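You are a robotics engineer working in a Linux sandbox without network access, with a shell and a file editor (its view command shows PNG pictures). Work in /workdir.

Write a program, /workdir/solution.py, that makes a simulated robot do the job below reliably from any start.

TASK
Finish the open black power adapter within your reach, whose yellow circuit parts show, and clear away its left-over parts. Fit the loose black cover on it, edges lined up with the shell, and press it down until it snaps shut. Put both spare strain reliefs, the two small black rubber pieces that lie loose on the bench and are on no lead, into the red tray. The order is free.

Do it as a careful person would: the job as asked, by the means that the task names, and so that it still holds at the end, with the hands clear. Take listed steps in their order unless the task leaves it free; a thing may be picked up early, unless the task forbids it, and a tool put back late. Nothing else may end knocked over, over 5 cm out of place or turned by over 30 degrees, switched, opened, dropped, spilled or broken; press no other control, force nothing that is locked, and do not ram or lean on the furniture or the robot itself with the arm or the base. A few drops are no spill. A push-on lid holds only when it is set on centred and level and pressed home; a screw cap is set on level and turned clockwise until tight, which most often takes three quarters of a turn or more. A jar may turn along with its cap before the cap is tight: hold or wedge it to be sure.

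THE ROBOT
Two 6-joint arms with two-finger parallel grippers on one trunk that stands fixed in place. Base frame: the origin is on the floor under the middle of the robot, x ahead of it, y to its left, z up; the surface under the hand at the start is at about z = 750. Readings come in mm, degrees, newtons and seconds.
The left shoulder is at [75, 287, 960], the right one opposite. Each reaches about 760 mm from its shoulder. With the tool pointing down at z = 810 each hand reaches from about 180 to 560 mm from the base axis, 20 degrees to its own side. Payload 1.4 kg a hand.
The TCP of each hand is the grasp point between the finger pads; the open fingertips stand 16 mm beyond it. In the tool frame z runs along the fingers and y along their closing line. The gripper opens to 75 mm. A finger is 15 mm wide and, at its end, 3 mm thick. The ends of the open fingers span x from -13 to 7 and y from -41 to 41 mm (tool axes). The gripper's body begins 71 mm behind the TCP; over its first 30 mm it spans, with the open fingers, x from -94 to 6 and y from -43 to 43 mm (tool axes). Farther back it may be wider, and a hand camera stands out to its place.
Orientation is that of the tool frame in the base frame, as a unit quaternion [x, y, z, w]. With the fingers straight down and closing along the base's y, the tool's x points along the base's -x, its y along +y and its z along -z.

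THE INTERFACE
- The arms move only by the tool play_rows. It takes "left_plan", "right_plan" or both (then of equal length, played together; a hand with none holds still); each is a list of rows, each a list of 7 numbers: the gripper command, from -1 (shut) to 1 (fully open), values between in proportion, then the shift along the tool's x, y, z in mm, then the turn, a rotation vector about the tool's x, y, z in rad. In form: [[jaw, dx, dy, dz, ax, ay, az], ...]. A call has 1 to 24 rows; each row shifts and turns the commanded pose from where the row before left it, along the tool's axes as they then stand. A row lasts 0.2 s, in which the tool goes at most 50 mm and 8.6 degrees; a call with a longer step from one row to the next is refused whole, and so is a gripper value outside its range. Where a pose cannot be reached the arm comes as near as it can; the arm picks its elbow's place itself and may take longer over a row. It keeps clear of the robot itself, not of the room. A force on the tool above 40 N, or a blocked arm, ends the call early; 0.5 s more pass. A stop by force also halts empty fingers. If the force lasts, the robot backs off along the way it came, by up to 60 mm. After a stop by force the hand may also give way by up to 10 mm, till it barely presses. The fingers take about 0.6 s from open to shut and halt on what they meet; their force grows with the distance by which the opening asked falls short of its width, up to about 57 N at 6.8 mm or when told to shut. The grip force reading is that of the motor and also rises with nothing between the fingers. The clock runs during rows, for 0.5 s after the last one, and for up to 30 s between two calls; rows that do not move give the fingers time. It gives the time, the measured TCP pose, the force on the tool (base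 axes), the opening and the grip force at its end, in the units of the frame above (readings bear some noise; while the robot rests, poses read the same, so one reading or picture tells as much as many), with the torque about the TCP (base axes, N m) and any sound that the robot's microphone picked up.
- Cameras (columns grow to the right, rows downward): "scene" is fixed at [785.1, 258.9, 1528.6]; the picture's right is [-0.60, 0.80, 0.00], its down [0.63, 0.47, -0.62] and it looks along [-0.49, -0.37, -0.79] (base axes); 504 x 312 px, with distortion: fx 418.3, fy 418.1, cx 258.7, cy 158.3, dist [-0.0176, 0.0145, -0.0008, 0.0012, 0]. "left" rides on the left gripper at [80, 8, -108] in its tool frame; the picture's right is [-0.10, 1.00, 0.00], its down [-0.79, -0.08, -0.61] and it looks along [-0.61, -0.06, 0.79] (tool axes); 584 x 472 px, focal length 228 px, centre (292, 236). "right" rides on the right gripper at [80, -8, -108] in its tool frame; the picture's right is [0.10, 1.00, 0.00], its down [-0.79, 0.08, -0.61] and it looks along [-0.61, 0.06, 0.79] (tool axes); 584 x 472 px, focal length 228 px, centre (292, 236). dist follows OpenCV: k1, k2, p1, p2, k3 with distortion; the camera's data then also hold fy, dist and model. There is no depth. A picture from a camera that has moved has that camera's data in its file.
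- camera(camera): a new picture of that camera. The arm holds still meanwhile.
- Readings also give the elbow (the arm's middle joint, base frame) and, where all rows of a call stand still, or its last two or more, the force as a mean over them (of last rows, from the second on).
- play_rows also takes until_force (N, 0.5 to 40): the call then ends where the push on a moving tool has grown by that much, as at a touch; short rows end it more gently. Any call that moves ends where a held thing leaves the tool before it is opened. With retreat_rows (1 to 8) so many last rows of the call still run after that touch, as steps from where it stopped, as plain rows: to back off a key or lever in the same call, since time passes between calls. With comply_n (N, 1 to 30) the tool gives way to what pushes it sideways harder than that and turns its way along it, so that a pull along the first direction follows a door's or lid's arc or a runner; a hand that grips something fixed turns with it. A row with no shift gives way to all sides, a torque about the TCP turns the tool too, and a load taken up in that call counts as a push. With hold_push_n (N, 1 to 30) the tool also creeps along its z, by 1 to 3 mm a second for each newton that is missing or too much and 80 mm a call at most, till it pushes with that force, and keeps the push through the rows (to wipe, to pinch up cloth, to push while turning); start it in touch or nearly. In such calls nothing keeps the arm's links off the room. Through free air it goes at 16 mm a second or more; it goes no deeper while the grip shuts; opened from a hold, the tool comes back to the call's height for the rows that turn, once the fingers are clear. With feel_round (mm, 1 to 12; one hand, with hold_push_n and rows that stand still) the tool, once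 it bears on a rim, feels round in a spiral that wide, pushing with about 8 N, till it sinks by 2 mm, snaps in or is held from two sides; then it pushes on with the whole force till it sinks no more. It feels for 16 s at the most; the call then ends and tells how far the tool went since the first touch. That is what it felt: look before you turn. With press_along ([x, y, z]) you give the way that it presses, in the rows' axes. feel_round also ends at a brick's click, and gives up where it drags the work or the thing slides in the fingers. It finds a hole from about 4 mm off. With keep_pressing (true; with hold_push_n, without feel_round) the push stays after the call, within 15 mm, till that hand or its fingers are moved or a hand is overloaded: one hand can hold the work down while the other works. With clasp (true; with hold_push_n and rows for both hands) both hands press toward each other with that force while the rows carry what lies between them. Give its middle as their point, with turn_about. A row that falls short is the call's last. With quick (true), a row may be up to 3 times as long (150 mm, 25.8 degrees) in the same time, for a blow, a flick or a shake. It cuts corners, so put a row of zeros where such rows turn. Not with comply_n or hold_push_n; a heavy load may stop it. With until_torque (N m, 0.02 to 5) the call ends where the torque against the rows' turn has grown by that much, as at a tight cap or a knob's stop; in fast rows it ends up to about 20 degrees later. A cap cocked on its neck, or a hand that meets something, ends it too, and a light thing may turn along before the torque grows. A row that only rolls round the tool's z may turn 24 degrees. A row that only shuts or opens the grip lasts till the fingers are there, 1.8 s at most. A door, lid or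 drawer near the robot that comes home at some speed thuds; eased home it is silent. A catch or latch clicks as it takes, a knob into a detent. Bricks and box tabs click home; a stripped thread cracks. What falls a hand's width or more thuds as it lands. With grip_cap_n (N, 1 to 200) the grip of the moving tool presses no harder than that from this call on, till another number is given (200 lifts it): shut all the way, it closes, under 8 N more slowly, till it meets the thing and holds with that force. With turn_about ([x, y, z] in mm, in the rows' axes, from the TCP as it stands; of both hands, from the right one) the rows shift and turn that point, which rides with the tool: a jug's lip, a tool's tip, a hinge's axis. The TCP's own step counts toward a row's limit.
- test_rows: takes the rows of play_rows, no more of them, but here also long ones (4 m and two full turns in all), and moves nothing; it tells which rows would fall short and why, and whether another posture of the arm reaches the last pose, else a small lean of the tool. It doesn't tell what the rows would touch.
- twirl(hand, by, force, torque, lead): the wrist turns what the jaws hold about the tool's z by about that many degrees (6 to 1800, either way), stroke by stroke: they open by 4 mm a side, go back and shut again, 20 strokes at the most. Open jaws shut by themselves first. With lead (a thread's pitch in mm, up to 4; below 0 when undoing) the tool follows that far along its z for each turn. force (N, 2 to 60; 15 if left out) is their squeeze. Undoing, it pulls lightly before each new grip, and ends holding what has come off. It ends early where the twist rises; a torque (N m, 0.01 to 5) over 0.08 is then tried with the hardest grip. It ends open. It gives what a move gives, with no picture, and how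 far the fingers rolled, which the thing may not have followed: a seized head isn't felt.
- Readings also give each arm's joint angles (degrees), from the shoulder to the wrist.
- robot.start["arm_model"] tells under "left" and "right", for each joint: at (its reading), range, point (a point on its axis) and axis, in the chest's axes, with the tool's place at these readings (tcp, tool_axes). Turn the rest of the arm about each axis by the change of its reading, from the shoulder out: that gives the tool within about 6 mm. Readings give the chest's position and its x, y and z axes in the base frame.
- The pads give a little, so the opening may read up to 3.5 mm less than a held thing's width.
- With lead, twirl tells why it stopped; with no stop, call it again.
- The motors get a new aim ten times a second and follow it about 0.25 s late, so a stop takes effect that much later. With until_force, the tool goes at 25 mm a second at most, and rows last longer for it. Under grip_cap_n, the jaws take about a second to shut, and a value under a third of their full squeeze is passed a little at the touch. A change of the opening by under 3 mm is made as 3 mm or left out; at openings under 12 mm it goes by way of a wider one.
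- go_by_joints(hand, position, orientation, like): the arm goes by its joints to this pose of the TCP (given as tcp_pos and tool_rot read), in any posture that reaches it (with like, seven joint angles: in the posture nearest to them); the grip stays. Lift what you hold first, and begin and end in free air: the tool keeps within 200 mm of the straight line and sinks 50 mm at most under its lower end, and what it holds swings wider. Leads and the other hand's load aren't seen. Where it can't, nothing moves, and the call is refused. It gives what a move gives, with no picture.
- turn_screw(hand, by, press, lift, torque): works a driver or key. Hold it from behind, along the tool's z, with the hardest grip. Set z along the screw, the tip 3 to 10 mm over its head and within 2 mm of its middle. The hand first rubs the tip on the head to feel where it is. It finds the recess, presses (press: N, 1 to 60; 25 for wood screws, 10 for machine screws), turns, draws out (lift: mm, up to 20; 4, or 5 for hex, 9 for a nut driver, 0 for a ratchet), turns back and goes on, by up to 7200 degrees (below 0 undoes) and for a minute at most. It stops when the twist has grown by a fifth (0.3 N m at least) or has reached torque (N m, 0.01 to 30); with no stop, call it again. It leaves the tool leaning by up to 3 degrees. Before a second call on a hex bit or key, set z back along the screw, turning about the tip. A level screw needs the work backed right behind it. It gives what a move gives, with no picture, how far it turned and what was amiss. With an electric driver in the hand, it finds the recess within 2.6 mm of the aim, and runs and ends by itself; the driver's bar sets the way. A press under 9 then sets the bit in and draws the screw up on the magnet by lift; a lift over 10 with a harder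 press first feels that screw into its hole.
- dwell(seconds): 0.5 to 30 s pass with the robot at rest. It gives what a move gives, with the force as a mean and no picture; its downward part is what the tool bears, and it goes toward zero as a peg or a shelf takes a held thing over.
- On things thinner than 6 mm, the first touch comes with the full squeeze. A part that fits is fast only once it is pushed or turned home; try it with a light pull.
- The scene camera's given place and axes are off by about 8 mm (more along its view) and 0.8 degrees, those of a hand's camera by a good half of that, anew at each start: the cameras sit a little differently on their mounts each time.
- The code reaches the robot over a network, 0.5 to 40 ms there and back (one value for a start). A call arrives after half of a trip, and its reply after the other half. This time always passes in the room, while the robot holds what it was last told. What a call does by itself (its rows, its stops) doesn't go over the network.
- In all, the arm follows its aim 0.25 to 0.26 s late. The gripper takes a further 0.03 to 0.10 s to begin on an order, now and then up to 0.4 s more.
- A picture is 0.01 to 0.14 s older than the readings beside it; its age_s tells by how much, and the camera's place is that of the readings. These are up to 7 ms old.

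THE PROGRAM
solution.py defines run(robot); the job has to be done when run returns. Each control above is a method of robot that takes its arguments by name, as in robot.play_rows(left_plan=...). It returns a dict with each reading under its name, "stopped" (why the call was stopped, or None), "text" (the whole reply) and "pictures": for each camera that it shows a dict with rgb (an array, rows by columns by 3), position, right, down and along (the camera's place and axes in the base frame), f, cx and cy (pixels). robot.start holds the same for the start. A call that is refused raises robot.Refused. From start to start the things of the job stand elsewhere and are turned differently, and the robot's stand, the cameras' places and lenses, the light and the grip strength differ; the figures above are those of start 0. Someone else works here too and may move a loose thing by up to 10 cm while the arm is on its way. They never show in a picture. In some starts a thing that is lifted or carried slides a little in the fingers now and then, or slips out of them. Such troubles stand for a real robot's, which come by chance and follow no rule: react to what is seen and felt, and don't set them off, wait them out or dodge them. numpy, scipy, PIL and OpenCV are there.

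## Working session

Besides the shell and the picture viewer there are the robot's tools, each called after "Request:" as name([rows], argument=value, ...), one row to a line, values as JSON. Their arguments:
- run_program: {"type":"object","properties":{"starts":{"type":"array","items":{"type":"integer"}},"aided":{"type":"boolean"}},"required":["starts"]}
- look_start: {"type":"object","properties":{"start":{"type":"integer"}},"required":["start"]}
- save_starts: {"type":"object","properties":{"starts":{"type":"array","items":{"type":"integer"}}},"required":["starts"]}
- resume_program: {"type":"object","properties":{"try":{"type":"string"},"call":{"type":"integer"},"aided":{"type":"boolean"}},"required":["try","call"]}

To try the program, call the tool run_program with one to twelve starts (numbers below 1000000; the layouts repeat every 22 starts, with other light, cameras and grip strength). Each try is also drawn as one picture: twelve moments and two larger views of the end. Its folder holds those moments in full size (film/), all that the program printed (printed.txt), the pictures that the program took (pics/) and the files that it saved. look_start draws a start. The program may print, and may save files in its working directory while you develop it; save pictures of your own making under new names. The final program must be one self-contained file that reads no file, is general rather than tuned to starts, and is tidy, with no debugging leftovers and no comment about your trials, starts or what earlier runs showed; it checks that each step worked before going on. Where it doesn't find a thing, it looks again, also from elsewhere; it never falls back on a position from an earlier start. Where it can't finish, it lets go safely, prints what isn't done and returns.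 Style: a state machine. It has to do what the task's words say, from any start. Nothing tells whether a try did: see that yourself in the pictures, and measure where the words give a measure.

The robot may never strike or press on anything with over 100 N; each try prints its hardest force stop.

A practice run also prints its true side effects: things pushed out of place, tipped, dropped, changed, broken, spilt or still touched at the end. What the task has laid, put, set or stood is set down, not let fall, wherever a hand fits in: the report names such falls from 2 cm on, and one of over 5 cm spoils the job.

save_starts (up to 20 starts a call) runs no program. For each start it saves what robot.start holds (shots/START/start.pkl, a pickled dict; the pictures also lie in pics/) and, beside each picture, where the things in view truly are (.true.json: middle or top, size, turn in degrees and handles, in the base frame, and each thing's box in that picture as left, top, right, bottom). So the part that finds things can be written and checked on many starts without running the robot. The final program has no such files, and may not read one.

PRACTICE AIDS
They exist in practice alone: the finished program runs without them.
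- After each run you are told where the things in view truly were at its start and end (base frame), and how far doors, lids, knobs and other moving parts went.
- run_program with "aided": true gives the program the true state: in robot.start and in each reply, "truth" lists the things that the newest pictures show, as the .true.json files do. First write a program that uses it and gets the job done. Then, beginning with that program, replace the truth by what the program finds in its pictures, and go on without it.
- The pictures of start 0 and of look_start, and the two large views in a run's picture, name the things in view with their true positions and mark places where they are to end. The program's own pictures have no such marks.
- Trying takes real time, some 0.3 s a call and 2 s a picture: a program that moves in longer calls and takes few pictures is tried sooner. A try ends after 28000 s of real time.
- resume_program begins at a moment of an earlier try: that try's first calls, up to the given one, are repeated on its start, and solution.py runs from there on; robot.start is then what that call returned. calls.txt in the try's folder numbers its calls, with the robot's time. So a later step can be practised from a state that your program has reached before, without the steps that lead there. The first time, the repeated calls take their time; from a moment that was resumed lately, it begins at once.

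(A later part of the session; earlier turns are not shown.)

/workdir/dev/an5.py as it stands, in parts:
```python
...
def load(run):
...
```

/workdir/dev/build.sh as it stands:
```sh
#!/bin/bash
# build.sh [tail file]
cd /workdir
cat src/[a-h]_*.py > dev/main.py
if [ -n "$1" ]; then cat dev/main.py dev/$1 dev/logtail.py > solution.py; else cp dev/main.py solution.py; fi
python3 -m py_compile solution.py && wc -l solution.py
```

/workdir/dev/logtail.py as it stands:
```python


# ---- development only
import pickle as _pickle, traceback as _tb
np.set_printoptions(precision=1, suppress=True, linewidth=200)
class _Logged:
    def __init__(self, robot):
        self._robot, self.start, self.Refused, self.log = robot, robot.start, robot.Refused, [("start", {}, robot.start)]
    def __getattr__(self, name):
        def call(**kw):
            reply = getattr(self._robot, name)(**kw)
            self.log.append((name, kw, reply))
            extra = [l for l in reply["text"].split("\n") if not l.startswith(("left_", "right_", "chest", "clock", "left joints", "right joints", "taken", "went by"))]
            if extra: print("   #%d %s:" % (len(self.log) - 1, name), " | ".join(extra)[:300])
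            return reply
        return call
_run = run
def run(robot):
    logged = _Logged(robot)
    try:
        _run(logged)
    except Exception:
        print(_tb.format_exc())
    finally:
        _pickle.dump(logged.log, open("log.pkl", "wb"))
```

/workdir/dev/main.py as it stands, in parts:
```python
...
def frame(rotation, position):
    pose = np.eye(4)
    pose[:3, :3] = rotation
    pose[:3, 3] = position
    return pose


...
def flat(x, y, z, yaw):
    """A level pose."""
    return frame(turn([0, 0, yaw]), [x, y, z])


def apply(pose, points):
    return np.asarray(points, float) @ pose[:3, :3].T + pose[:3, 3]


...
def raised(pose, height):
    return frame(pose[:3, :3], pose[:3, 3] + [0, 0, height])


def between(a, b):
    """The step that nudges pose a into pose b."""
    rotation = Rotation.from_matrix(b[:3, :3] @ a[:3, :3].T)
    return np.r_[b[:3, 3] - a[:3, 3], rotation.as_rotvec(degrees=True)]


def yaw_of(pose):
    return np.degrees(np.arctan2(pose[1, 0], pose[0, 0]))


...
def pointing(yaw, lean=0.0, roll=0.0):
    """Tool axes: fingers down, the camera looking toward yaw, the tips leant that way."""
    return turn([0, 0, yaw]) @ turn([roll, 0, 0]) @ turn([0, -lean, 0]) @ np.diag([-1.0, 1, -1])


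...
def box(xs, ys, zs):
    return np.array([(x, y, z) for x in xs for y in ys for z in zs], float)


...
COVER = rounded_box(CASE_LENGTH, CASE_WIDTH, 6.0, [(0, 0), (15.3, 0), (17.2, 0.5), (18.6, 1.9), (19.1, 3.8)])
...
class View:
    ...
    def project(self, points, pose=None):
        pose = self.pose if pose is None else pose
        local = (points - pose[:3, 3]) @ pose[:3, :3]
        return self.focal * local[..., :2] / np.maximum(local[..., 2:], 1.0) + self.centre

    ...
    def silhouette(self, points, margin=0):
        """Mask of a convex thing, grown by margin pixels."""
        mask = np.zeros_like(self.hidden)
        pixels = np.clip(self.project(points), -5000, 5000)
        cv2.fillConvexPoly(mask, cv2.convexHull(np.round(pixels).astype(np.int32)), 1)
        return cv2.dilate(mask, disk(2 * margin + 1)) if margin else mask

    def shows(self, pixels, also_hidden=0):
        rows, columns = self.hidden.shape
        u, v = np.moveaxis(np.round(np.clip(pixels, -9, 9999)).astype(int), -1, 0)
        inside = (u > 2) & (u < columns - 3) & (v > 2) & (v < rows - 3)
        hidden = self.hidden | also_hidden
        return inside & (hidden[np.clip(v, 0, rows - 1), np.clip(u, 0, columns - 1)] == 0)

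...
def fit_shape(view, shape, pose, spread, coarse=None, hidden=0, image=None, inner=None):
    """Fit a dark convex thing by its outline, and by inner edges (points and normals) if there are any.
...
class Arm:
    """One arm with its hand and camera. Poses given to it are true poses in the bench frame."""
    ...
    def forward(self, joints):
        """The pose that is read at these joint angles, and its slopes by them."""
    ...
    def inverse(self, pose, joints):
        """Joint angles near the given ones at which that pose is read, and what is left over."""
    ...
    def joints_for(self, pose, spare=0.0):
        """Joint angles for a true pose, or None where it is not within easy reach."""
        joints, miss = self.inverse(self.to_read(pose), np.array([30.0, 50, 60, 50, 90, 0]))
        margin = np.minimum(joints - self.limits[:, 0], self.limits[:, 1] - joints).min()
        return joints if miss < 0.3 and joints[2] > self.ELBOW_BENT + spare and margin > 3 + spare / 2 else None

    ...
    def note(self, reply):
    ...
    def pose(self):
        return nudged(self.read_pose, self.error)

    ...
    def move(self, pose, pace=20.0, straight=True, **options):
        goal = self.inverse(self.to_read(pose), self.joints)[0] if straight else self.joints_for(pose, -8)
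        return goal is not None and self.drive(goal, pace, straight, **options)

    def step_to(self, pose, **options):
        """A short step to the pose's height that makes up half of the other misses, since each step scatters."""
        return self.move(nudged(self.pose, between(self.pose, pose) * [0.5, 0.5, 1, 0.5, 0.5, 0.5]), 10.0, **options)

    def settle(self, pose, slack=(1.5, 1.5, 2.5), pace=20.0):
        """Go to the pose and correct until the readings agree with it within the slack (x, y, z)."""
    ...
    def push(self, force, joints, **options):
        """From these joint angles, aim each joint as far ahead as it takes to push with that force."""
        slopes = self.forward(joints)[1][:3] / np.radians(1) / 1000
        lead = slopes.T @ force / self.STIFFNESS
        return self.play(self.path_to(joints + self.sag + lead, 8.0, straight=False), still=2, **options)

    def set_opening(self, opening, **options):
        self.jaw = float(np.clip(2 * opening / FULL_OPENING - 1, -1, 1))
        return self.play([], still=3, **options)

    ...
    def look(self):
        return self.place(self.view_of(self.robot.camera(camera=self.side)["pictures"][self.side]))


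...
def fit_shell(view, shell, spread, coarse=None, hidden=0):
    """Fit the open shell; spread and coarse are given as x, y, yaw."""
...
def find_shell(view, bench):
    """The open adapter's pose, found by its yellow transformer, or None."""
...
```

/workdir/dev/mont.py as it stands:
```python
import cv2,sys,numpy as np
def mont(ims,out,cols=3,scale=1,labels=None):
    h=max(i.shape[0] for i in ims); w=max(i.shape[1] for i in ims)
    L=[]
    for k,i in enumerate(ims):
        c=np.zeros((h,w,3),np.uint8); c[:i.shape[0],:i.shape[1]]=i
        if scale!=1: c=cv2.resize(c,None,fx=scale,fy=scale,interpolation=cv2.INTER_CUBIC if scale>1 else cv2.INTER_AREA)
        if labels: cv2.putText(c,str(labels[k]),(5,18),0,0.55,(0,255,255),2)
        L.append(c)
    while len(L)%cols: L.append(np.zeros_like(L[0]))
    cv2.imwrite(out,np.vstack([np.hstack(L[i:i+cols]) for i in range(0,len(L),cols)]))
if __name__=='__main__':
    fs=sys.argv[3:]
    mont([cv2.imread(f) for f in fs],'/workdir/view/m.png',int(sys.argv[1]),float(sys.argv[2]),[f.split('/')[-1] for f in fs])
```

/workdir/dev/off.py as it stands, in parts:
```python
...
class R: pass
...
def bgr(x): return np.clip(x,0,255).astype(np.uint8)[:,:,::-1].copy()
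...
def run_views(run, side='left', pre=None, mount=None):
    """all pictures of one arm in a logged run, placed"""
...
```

View /workdir/view/m.png

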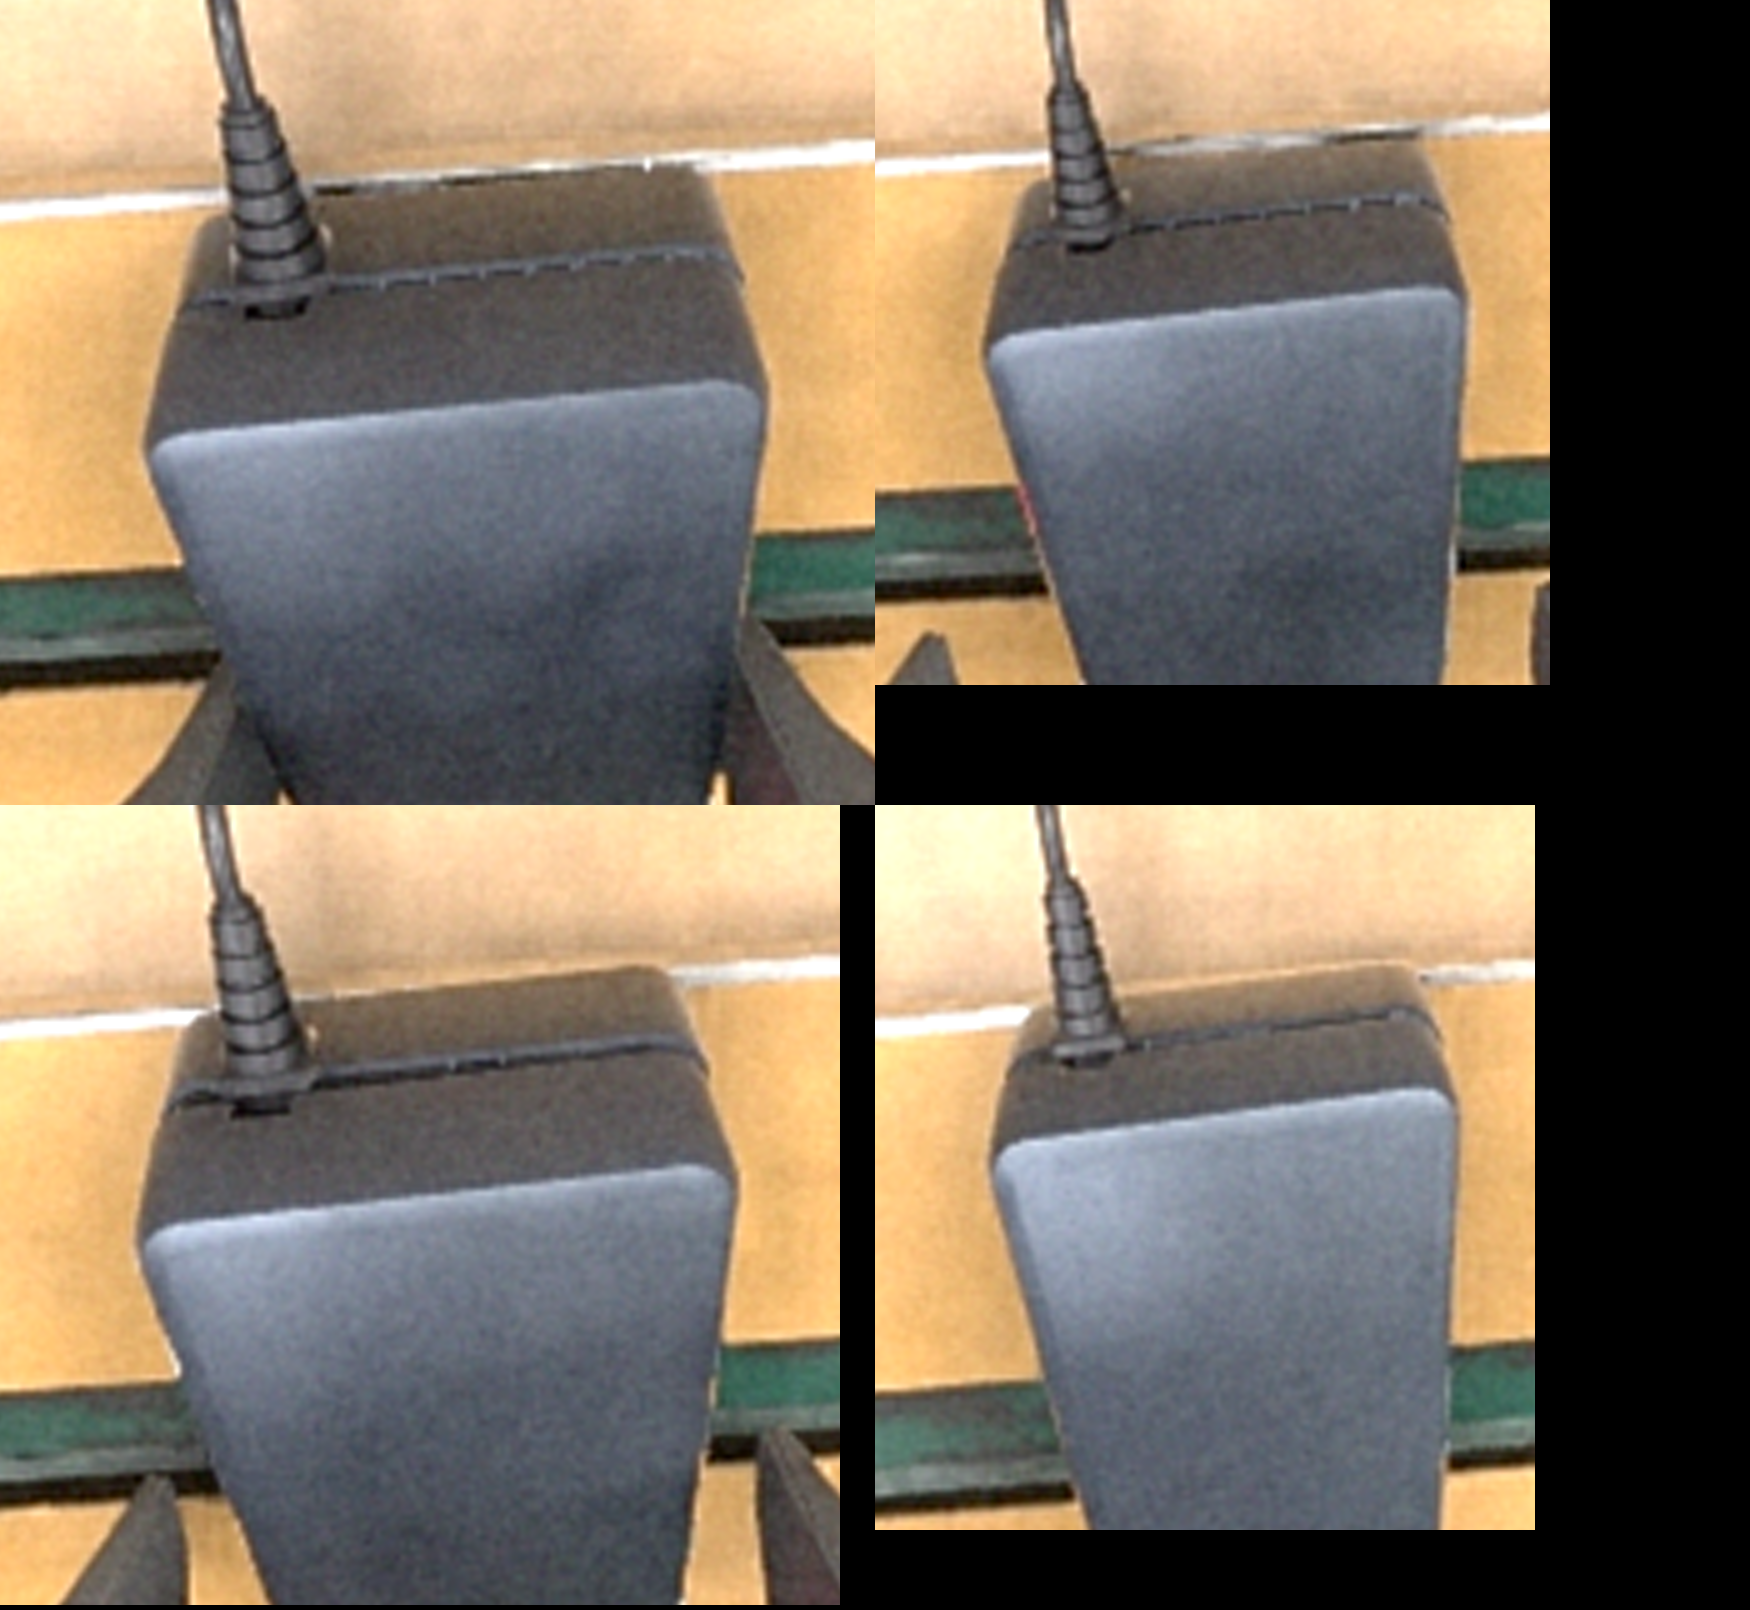

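```bash
cd /workdir; cat > dev/xlib.py <<'E'
def P(p): return np.r_[p[:3,3], Rotation.from_matrix(p[:3,:3]).as_rotvec(degrees=True)]
def restore(robot, run, name, first, last):
    V, *rest = _pickle.load(open(f'/workdir/runs/{run}/{name}.pkl', 'rb'))
    arm = Arm.__new__(Arm); vars(arm).update(V); arm.robot = robot
    L = _pickle.load(open(f'/workdir/runs/{run}/log.pkl', 'rb')); c = arm.forward(arm.aim)[0]
    for n, k, r in L[first + 1:last + 1]:
        if n == 'camera': continue
        arm.note(r)
        for row in k[arm.side + '_plan']: c = c @ frame(Rotation.from_rotvec(row[4:]).as_matrix(), row[1:4]); arm.jaw = row[0]
        if r['stopped']: c = arm.read_pose
    arm.aim = arm.inverse(c, arm.joints)[0]
    return arm, *rest
def save(robot, name, arm, *rest):
    print('CALL', name, len(robot.log) - 1)
    _pickle.dump(({k: v for k, v in vars(arm).items() if k != 'robot'}, *rest), open(name + '.pkl', 'wb'))
def truth(robot, names=('strain relief', 'closed power adapter', 'adapter cover')):
    T = {t['name']: t for t in robot.log[-1][2].get('truth', [])}
    return ' '.join('%s t%d %s' % (np.int32(T[n]['centre']), T[n]['tilt'], np.int32(T[n]['foot_top_z'])) for n in names if n in T)
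E
cat dev/xlib.py - > dev/x7.py <<'E'
def run(robot):
    arm, held, shell = restore(robot, '019_start3', 'touch', 61, 81)
    v = arm.look(); c, s = fit_shape(v, COVER, raised(shell, 20), [3, 3, 3, 2, 3, 2], [3, 3, 2, 0, 0, 1]); print(P(c), s)
    arm.set_opening(0)
    for lean in (0, 3, 6, 9, 12):
        at = lambda h: frame(pointing(yaw_of(c), lean), [c[0, 3], c[1, 3], 756 + 39 + h]) @ frame(np.eye(3), [-1, 0, -16])
        if arm.joints_for(at(0), 5) is not None: break
    print('lean', lean)
    arm.settle(at(20)); arm.look(); arm.settle(at(8))
    for h in (4, 1, -2, -5, -8):
        arm.step_to(at(h))
        if arm.touching: break
    arm.look(); print(h, between(at(0), arm.pose), arm.force, truth(robot))
    q = arm.joints.copy()
    for n in (5, 10, 15, 20, 25, 30, 10, 0):
        ok = arm.push([0, 0, -n], q); arm.look(); print(n, between(at(0), arm.pose), arm.force, truth(robot))
    arm.move(raised(arm.pose, 30)); arm.set_opening(75); arm.look(); print(truth(robot))
E
dev/build.sh x7.py; tail -2 runs/019_start3/calls.txt
```

```text
839 solution.py
103 79.9 s play_rows
104 79.9 s camera
```

Request:
resume_program(try="019_start3", call=104, aided=true)

```text
start 3: the program ran to its end; ended at 106 s after 27 calls; force stops 0; side effects: none; picture: runs/020_start3/film.png
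truly, at the start (base frame, mm): closed power adapter middle [489.0, 14.0, 772.0], turned -133.0 degrees; spare strain relief middle [322.0, -55.0, 754.0], turned -36.0 degrees; red reject tray middle [559.0, -168.0, 775.0], turned -123.0 degrees; spare strain relief middle [404.0, -131.0, 760.0], turned -50.0 degrees; white rag middle [220.0, -131.0, 762.0], its own corners [[306.0, -111.0, 760.0], [252.0, -137.0, 753.0], [191.0, -226.0, 758.0], [138.0, -41.0, 742.0]], 49% lying open; output lead middle [420.0, 99.0, 756.0]; strain relief middle [435.0, 41.0, 773.0], turned -133.0 degrees; white rag middle [366.0, -364.0, 764.0], its own corners [[446.0, -328.0, 755.0], [387.0, -353.0, 751.0], [265.0, -423.0, 753.0], [365.0, -242.0, 751.0]], 40% lying open; coiled lead middle [471.0, 180.0, 755.0], turned 47.0 degrees; plug lead middle [496.0, 226.0, 752.0]; adapter cover middle [559.0, 78.0, 765.0], turned -135.0 degrees; barrel plug middle [547.0, 260.0, 755.0], turned -135.0 degrees
truly, at the end (base frame, mm): closed power adapter middle [487.0, 15.0, 772.0], turned -133.0 degrees; spare strain relief middle [322.0, -55.0, 754.0], turned -36.0 degrees; red reject tray middle [559.0, -168.0, 775.0], turned -123.0 degrees; spare strain relief middle [404.0, -131.0, 760.0], turned -50.0 degrees; adapter cover middle [487.0, 14.0, 785.0], turned -133.0 degrees; strain relief middle [434.0, 42.0, 773.0], turned -133.0 degrees; output lead middle [418.0, 100.0, 756.0]; coiled lead middle [471.0, 180.0, 755.0], turned 47.0 degrees; plug lead middle [496.0, 226.0, 752.0]; white rag middle [220.0, -131.0, 762.0], its own corners [[306.0, -111.0, 760.0], [252.0, -137.0, 753.0], [191.0, -226.0, 758.0], [138.0, -41.0, 742.0]], 49% lying open; barrel plug middle [547.0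, 260.0, 755.0], turned -135.0 degrees; white rag middle [366.0, -364.0, 764.0], its own corners [[446.0, -328.0, 755.0], [387.0, -353.0, 751.0], [265.0, -423.0, 753.0], [365.0, -242.0, 751.0]], 40% lying open; aluminium profile middle [707.0, -240.0, 770.0], turned -133.0 degrees
[-19.    0.2 776.1   0.3  -0.3   2.1] 0.7590361445783133
lean 9
1 [ 2.2  0.4  1.4  0.3 -0.5 -0. ] [11.2  2.9  4.8] [434  43 773] t1 [768 778] [487  14 772] t0 [756 788] [487  14 785] t1 [775 795]
5 [ 1.8  0.4  1.2  0.3 -0.4 -0. ] [-6.6 -0.6  1.5] [434  43 773] t1 [769 778] [487  14 772] t0 [756 788] [487  15 785] t1 [775 795]
10 [ 1.8  0.4  0.8  0.6 -0.4 -0.1] [4.4 1.7 8.3] [434  43 773] t4 [768 778] [487  14 772] t0 [756 788] [487  15 785] t1 [775 795]
15 [ 1.7  0.3  0.6  0.6 -0.5 -0. ] [ 3.   0.8 13.4] [434  43 773] t4 [768 778] [487  14 772] t0 [756 788] [487  15 785] t1 [775 795]
   #15 play_rows: heard: snap
20 [ 1.9  0.2 -0.3  0.7 -0.3 -0. ] [-3.3 -1.1 16.6] [434  42 773] t7 [767 778] [487  14 772] t0 [756 788] [487  15 784] t1 [774 794]
25 [ 2.   0.4 -0.5  0.9 -0.4 -0.1] [-1.9 -1.3 20.6] [434  42 773] t11 [767 778] [487  15 772] t0 [756 788] [487  15 784] t0 [774 794]
30 [ 2.   0.2 -0.6  1.  -0.5 -0.1] [-2.  -0.1 25.3] [434  42 773] t12 [767 778] [487  15 772] t0 [756 788] [487  15 784] t0 [774 794]
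10 [ 2.   0.6 -0.2  0.9 -0.2 -0.1] [-5.6 -1.2  7.6] [434  42 773] t13 [767 778] [487  15 772] t0 [756 788] [487  15 784] t0 [774 794]
   #23 play_rows: heard: pop
0 [ 3.2  0.2  3.   0.8 -0.5 -0.1] [-1.6 -0.4 -1.2] [434  42 773] t0 [769 778] [487  15 772] t0 [756 788] [487  14 785] t1 [775 796]
[434  42 773] t0 [769 778] [487  15 772] t0 [756 788] [487  14 785] t1 [775 796]
```

```bash
cd /workdir; python3 - <<'E'
import json,glob,collections
C=collections.defaultdict(list)
for f in glob.glob('shots/*/pics/*.true.json'):
    for t in json.load(open(f))['things']: C[t['name']].append(t)
for n,L in C.items(): print(n,len(L),L[0].get('size'),L[0].get('foot_top_z'),[k for k in L[0] if k not in('name','centre','size','yaw','tilt','foot_top_z','box')])
E
cat start0/pics/000_left.json | head -c 600; ls start0 start0/pics
```

```text
closed power adapter 120 [58.0, 104.0, 32.0] [756.0, 788.0] []
spare strain relief 240 [10.0, 21.0, 10.0] [748.0, 761.0] []
red reject tray 120 [200.0, 150.0, 50.0] [750.0, 800.0] []
white rag 240 None None ['corners', 'top_z', 'own_corners', 'lies_open']
output lead 120 None None ['corners', 'top_z']
strain relief 120 [10.0, 21.0, 10.0] [769.0, 778.0] []
coiled lead 120 [76.0, 21.0, 10.0] [750.0, 760.0] []
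plug lead 117 None None ['corners', 'top_z']
adapter cover 117 [58.0, 104.0, 19.0] [756.0, 775.0] []
barrel plug 105 [10.0, 28.0, 24.0] [750.0, 760.0] []
desk fan vanes 9 None None ['moves', 'axis', 'pivot', 'now', 'shut_open']
desk fan 9 [214.0, 201.0, 319.0] [720.0, 1039.0] ['handles']
desk fan cord 9 None None ['corners', 'top_z']
aluminium profile 21 [1680.0, 40.0, 40.0] [750.0, 790.0] []
{"position": [182.1, 84.7, 1098.9], "right": [0.0997, 0.995, -0.0071], "down": [0.7872, -0.0746, 0.6121], "along": [0.6086, -0.0666, -0.7907], "f": 227.6, "cx": 292.0, "cy": 236.0, "age_s": 0.029}start0:
pics

start0/pics:
000_left.json
000_left.png
000_right.json
000_right.png
000_scene.json
000_scene.png
```

View /workdir/runs/020_start3/film.png

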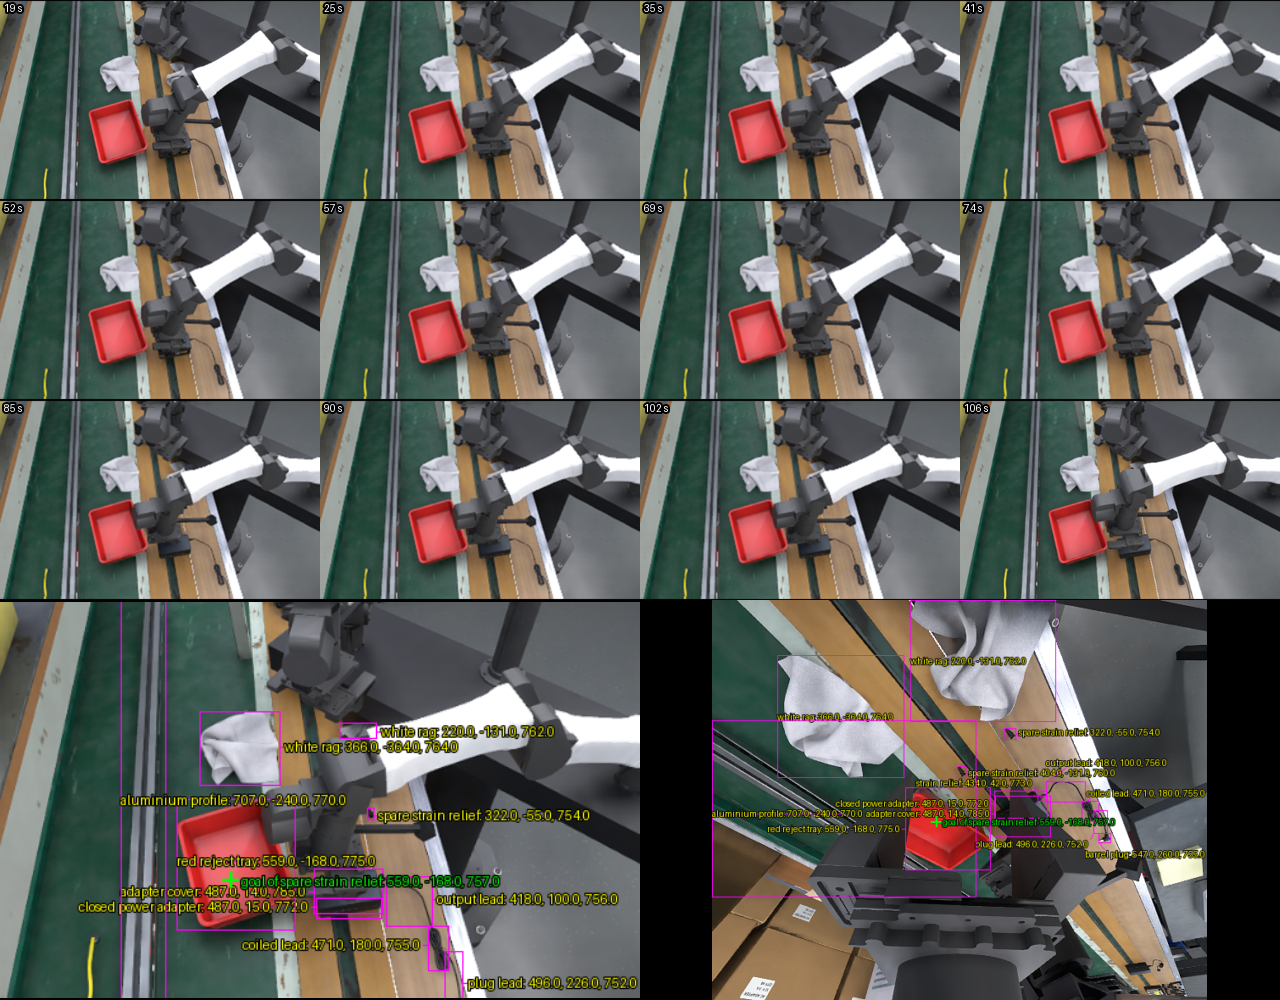

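```bash
cd /workdir/dev; cat > t9.py <<'E'
from off import *
r=R(); r.start=pickle.load(open('../runs/016_start3/log.pkl','rb'))[0][2]
L,Rt=Arm(r,'left'),Arm(r,'right'); print(L.limits.T)
rng=np.random.default_rng(0)
held=pickle.load(open('../runs/016_start3/above.pkl','rb'))[1]
def samples(a,n):
    out=[]
    for _ in range(n):
        q=rng.uniform(a.limits[:,0]+8,a.limits[:,1]-8); q[2]=rng.uniform(40,130); q[0]=rng.uniform(-10,70); q[1]=rng.uniform(-10,80); p=a.forward(q)[0]
        if 860<p[2,3]<1150 and 250<p[0,3]<520 and abs(p[1,3])<200: out.append((q,p))
    return out
A=samples(L,12000); Bq=samples(Rt,12000); print(len(A),len(Bq))
best=[]
cams=np.array([p@Rt.mount for q,p in Bq]); tc=np.array([p[:3,3] for q,p in Bq])
for q,p in A:
    c=p@held; d=c[:3,3]-cams[:,:3,3]; n=norm(d,axis=1); loc=np.einsum('ni,nij->nj',d,cams[:,:3,:3]); u=228*loc[:,:2]/loc[:,2:]
    ok=(loc[:,2]>0)&(abs(u[:,0])<120)&(u[:,1]<-40)&(u[:,1]>-150)&(d@c[:3,2]/n>.85)&(norm(tc-p[:3,3],axis=1)>170)&(tc[:,1]<p[1,3]-60)
    for k in np.flatnonzero(ok): best.append((n[k],q,Bq[k][0],p[:3,3],tc[k]))
best.sort(key=lambda b:b[0])
for b in best[:8]: print(b)
E
python3 t9.py
```

```text
[[-148.  -88.    2.  -88.    2. -118.]
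 [ 173.  118.  175.   88.  178.  118.]]
1472 1463
(np.float64(237.67016831839217), array([ 2.5, -0.2, 94.2, 53.1, 24.3, 25.5]), array([18. , 27.9, 91.9, 53. , 11.6, 59.3]), array([ 354.9,  127.6, 1140.6]), array([ 361.6,  -22.8, 1051.1]))
(np.float64(238.43411521390317), array([ -9. ,  14.3, 105.1,  60.1,  11.1, -76.7]), array([22.6, 45.9, 72.6, 16.4, 29.1, 40.4]), array([399.7, 197.2, 999.5]), array([480.2,  47.8, 964. ]))
(np.float64(241.48658715538556), array([ -9. ,  19.6, 124.2,  14.8,  10.1, 107.2]), array([ 22. ,  49.1,  63.6, -13.3,  15.4,  93.8]), array([418.9, 183.6, 993.6]), array([ 499.5,   63.6, 1084.5]))
(np.float64(243.80039663317504), array([ 13.4,  20.6, 105.8, -77. ,  14.9,  41. ]), array([  1.5,  -0.8, 106.1,  -2. ,  33.1,  35.7]), array([ 444. ,   35.8, 1142.4]), array([ 455.3, -136. , 1149.7]))
(np.float64(245.1702602688791), array([ 34.6,   1. , 124.3, -25. ,  57.7,  -8.4]), array([ -8.4,  17. , 102.7,   9.7,  10.7,   2.6]), array([ 396. ,  -33. , 1049.5]), array([ 471.2, -195.2, 1043.7]))
(np.float64(245.31802161059707), array([ 15. ,  13.8, 127.4, -37.3,  23.6,  99.8]), array([  0.2,  10.2, 117.7,  18.8,  23.7,  50.1]), array([ 386.2,   37.2, 1046.2]), array([ 393.3, -133.1, 1009.6]))
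(np.float64(246.10542117397085), array([-4.2, 26.5, 83.6, 77.8, 21.2,  3.4]), array([ 28.5,   2.4, 125. ,   7.2,  24. , -98.1]), array([ 397.4,  168.4, 1043.6]), array([343.5,   7. , 999.8]))
(np.float64(246.21356009730047), array([ -9.9,  37.3, 102.9,  79.8,  10.2,  48.5]), array([24.2, 48.7, 54.2, 32.1, 31. , -3.6]), array([399.3, 187.5, 984.4]), array([507.5,  56.1, 992.2]))
```

```bash
cd /workdir; cat dev/xlib.py - > dev/x7.py <<'E'
def run(robot):
    arm, held, shell = restore(robot, '016_start3', 'above', 23, 23)
    def look(tag=None, spread=(2, 2, .3)):
        nonlocal held, shell
        v = arm.look(); c, s2 = fit_shape(v, COVER, arm.pose @ held, [1, .5, 1, .3, 2, .3], [2, 0, 3, 0, 1, 0] if tag == 'hi' else None); held = inv(arm.pose) @ c
        sh, s1 = fit_shell(v, shell, spread, None, hidden=v.silhouette(apply(c, COVER), 3))
        if s1 > .4: shell = sh
        return P(inv(shell) @ c)
    goal = lambda h, x, y: shell @ flat(x, y, h, 0) @ inv(held)
    for x, y in [(-.5, 0), (-.5, -.7), (-.5, .7), (-1, 0), (0, 0), (-.5, -.3), (-.5, .3), (-1, -.5), (0, .5), (-.5, 0)]:
        sag, pw = arm.sag.copy(), arm.play_width.copy()
        for h in (31, 29): arm.step_to(goal(h, x, y))
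        look('hi')
        for _ in range(10):
            rel = P(inv(shell) @ arm.pose @ held)
            if max(abs(rel[:2] - [x, y])) < .4 and rel[2] < 25: break
            arm.step_to(goal(max(min(rel[2] - 1.5, 27), 24), x, y))
        rel = look(); arm.set_opening(66); arm.look(); print(rel, '->', truth(robot))
        arm.move(raised(arm.pose, 19.5 - rel[2]), 5); arm.set_opening(0)
        arm.sag, arm.play_width = sag, pw
        held = inv(arm.pose) @ shell @ flat(rel[0], 0, 19.5, 0)
        arm.move(raised(arm.pose, 10), 4)
E
dev/build.sh x7.py
```

```text
844 solution.py
```

Request:
resume_program(try="016_start3", call=23, aided=true)

```text
start 3: the program ran to its end; ended at 167 s after 168 calls; force stops 0; side effects: adapter/cap is still touched; picture: runs/021_start3/film.png
truly, at the start (base frame, mm): closed power adapter middle [489.0, 14.0, 772.0], turned -133.0 degrees; spare strain relief middle [322.0, -55.0, 754.0], turned -36.0 degrees; red reject tray middle [559.0, -168.0, 775.0], turned -123.0 degrees; spare strain relief middle [404.0, -131.0, 760.0], turned -50.0 degrees; white rag middle [220.0, -131.0, 762.0], its own corners [[306.0, -111.0, 760.0], [252.0, -137.0, 753.0], [191.0, -226.0, 758.0], [138.0, -41.0, 742.0]], 49% lying open; output lead middle [420.0, 99.0, 756.0]; strain relief middle [435.0, 41.0, 773.0], turned -133.0 degrees; white rag middle [366.0, -364.0, 764.0], its own corners [[446.0, -328.0, 755.0], [387.0, -353.0, 751.0], [265.0, -423.0, 753.0], [365.0, -242.0, 751.0]], 40% lying open; coiled lead middle [471.0, 180.0, 755.0], turned 47.0 degrees; plug lead middle [496.0, 226.0, 752.0]; adapter cover middle [559.0, 78.0, 765.0], turned -135.0 degrees; barrel plug middle [547.0,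 260.0, 755.0], turned -135.0 degrees
truly, at the end (base frame, mm): closed power adapter middle [479.0, 22.0, 772.0], turned -133.0 degrees; spare strain relief middle [322.0, -55.0, 754.0], turned -36.0 degrees; red reject tray middle [559.0, -168.0, 775.0], turned -123.0 degrees; spare strain relief middle [404.0, -131.0, 760.0], turned -50.0 degrees; adapter cover middle [489.0, 12.0, 798.0], turned -133.0 degrees; output wire middle [436.0, 32.0, 772.0]; strain relief middle [426.0, 50.0, 774.0], turned -129.0 degrees; output lead middle [413.0, 104.0, 756.0]; coiled lead middle [471.0, 180.0, 755.0], turned 47.0 degrees; plug lead middle [496.0, 226.0, 752.0]; white rag middle [220.0, -131.0, 762.0], its own corners [[306.0, -111.0, 760.0], [252.0, -137.0, 753.0], [191.0, -226.0, 758.0], [138.0, -41.0, 742.0]], 49% lying open; white rag middle [366.0, -364.0, 764.0], its own corners [[446.0, -328.0, 755.0], [387.0, -353.0, 751.0], [265.0, -423.0, 753.0], [365.0, -242.0, 751.0]], 40% lying open; aluminium profile middle [707.0, -240.0, 770.0], turned -133.0 degrees
[-0.1  1.9 32.6  0.3 -0.1  0.3] -> [435  41 773] t0 [769 778] [489  13 772] t0 [756 788] [489  13 785] t2 [774 797]
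[ 0.5 -2.2 24.2 -0.  -0.1  0. ] -> [436  41 774] t1 [769 779] [489  14 772] t0 [756 788] [495   9 784] t1 [774 795]
[-0.   0.3 24.  -0.   0.1 -0.2] -> [429  45 774] t0 [769 778] [483  18 772] t0 [756 788] [488  14 784] t1 [774 795]
[-1.1 -0.2 21.4  0.1  0.1 -0.2] -> [429  46 774] t0 [769 778] [483  19 772] t0 [756 788] [488  15 784] t1 [774 795]
[ 1.6  0.1 29.2  0.2  0.1 -0.1] -> [429  46 774] t2 [769 779] [483  19 772] t0 [756 788] [490  13 789] t7 [773 804]
[ 1.3 -0.6 27.7  0.  -0.6  0. ] -> [429  46 774] t2 [769 779] [483  18 772] t0 [756 788] [488  13 784] t1 [774 795]
[ 0.1 -0.1 24.6 -0.1  0.  -0.2] -> [425  50 774] t2 [769 779] [478  23 772] t0 [756 788] [485  18 784] t1 [774 795]
[-1.  -0.4 23.8 -0.  -0.4 -0. ] -> [425  50 774] t2 [769 779] [479  22 772] t0 [756 788] [485  17 784] t1 [774 795]
[-0.   0.1 24.  -0.1 -1.  -0.2] -> [425  50 774] t1 [769 778] [479  22 772] t0 [756 788] [487  16 789] t7 [773 804]
[ 0.2 -0.6 24.6 -0.   0.7 -0.1] -> [426  50 774] t1 [769 778] [479  22 772] t0 [756 788] [489  13 788] t7 [773 804]
```

```bash
cd /workdir/dev; cat > t7.py <<'E'
from off import *
g,V=pickle.load(open('cal4.pkl','rb'))
ps=flat(g['sx'],0,756,g['syaw']); ims=[];lab=[]
for v in V[:14]:
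    pts=apply(ps,box((-56,-20),(-30,10),(12,23)))
    px=v.project(pts)
    if not v.shows(px.mean(0,keepdims=True)).all(): continue
    d=norm(v.pose[:3,3]-pts.mean(0))
    if d>175: continue
    c=px.mean(0); sc=d/228*9   
    M=np.array([[sc,0,300-sc*c[0]],[0,sc,300-sc*c[1]]])
    im=cv2.warpAffine(bgr(255*(v.rgb/255*1.5)**.7),M,(600,600),flags=cv2.INTER_CUBIC)
    ims.append(im); lab.append(str(apply(inv(ps),v.pose[:3,3]).round()))
print(len(ims)); mont(ims[:6],'../view/m.png',3,1,lab[:6])
E
python3 t7.py; python3 - <<'E'
import pickle
L=pickle.load(open('/workdir/runs/021_start3/log.pkl','rb'))
print([t for n,k,r in L for t in r.get('truth',[]) if t['name']=='output wire'][::12])
E
```

```text
6
[{'name': 'output wire', 'centre': [446.0, 24.0, 773.0], 'corners': [[448.0, 18.0, 775.0], [456.0, 24.0, 765.0], [443.0, 35.0, 773.0], [441.0, 20.0, 778.0]], 'top_z': 778.0}, {'name': 'output wire', 'centre': [446.0, 24.0, 773.0], 'corners': [[448.0, 18.0, 775.0], [456.0, 24.0, 765.0], [443.0, 35.0, 773.0], [441.0, 20.0, 778.0]], 'top_z': 778.0}, {'name': 'output wire', 'centre': [438.0, 29.0, 777.0], 'corners': [[437.0, 23.0, 780.0], [450.0, 30.0, 770.0], [436.0, 40.0, 779.0], [430.0, 27.0, 780.0]], 'top_z': 780.0}, {'name': 'output wire', 'centre': [439.0, 28.0, 772.0], 'corners': [[438.0, 21.0, 775.0], [451.0, 29.0, 765.0], [437.0, 39.0, 773.0], [432.0, 26.0, 775.0]], 'top_z': 775.0}, {'name': 'output wire', 'centre': [439.0, 28.0, 772.0], 'corners': [[438.0, 21.0, 775.0], [451.0, 30.0, 765.0], [436.0, 40.0, 774.0], [432.0, 26.0, 775.0]], 'top_z': 775.0}, {'name': 'output wire', 'centre': [439.0, 28.0, 772.0], 'corners': [[438.0, 22.0, 775.0], [451.0, 30.0, 765.0], [437.0, 40.0, 774.0], [432.0, 26.0, 775.0]], 'top_z': 775.0}, {'name': 'output wire', 'centre': [439.0, 28.0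, 772.0], 'corners': [[438.0, 22.0, 775.0], [451.0, 30.0, 765.0], [437.0, 40.0, 774.0], [432.0, 26.0, 775.0]], 'top_z': 775.0}, {'name': 'output wire', 'centre': [435.0, 31.0, 781.0], 'corners': [[434.0, 24.0, 784.0], [447.0, 33.0, 773.0], [432.0, 43.0, 783.0], [428.0, 29.0, 784.0]], 'top_z': 784.0}, {'name': 'output wire', 'centre': [435.0, 32.0, 784.0], 'corners': [[434.0, 26.0, 786.0], [446.0, 34.0, 776.0], [432.0, 44.0, 786.0], [428.0, 30.0, 787.0]], 'top_z': 787.0}, {'name': 'output wire', 'centre': [435.0, 32.0, 772.0], 'corners': [[434.0, 25.0, 775.0], [447.0, 33.0, 765.0], [433.0, 43.0, 774.0], [428.0, 30.0, 775.0]], 'top_z': 775.0}, {'name': 'output wire', 'centre': [436.0, 32.0, 772.0], 'corners': [[435.0, 25.0, 775.0], [447.0, 33.0, 765.0], [433.0, 43.0, 774.0], [429.0, 30.0, 775.0]], 'top_z': 775.0}, {'name': 'output wire', 'centre': [436.0, 31.0, 772.0], 'corners': [[435.0, 25.0, 775.0], [447.0, 33.0, 765.0], [433.0, 43.0, 774.0], [429.0, 29.0, 775.0]], 'top_z': 775.0}, {'name': 'output wire', 'centre': [436.0, 32.0, 772.0], 'corners': [[435.0, 25.0, 775.0], [447.0, 33.0, 765.0], [433.0, 43.0, 774.0], [429.0, 30.0, 775.0]], 'top_z': 775.0}]
```

View /workdir/view/m.png

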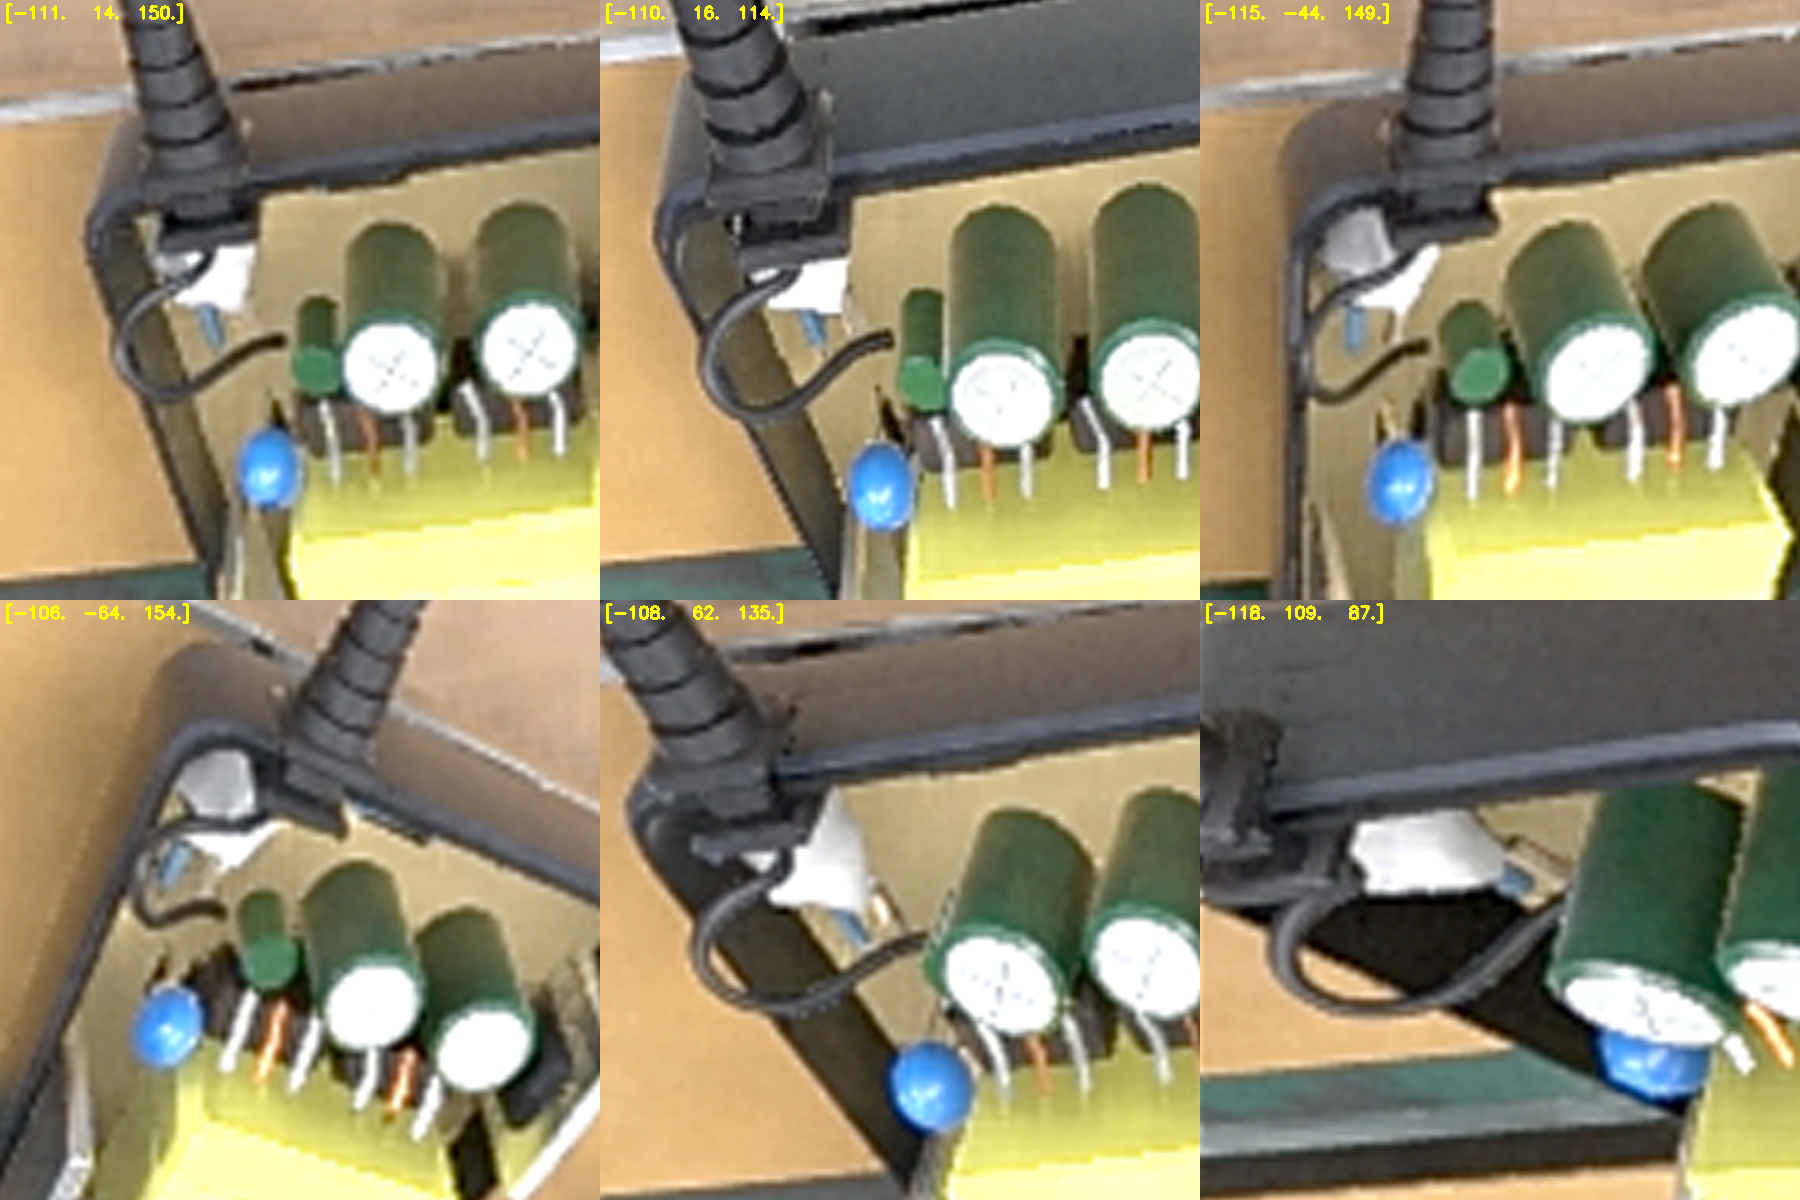

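```bash
cd /workdir/dev; cat > t7.py <<'E'
from off import *
g,V=pickle.load(open('cal4.pkl','rb'))
ps=flat(g['sx'],0,756,g['syaw'])
def top(v,ps,h,sc=9,xs=(-60,-10),ys=(-38,2)):
    X,Y=np.mgrid[xs[0]:xs[1]:1/sc,ys[0]:ys[1]:1/sc]; px=v.project(apply(ps,np.dstack([X,Y,0*X+h]))).astype(np.float32)
    im=bgr(255*(np.clip(cv2.remap(v.rgb,px[...,0],px[...,1],cv2.INTER_CUBIC),0,255)/255*1.5)**.7)
    for x in range(xs[0],xs[1],10):
        for y in range(-30,ys[1],10): cv2.circle(im,((y-ys[0])*sc,(x-xs[0])*sc),2,(0,0,255),-1)
    return im
if __name__=='__main__':
    ims=[];lab=[]
    for k in (0,5,6,8,14,19,20,22):
        ims.append(top(V[k],ps,21)); lab.append(str(apply(inv(ps),V[k].pose[:3,3]).round()))
    for run in ('016_start3','010_start0'):
        try:
            B,W=run_views(run)
            for v in W[4:]:
                sh,s=find_shell(v,B)
                if s>.6: ims.append(top(v,sh,21)); lab.append(run); break
        except Exception as e: print(e)
    mont(ims,'../view/m.png',5,1,lab)
E
python3 t7.py
```

```text
'left'
```

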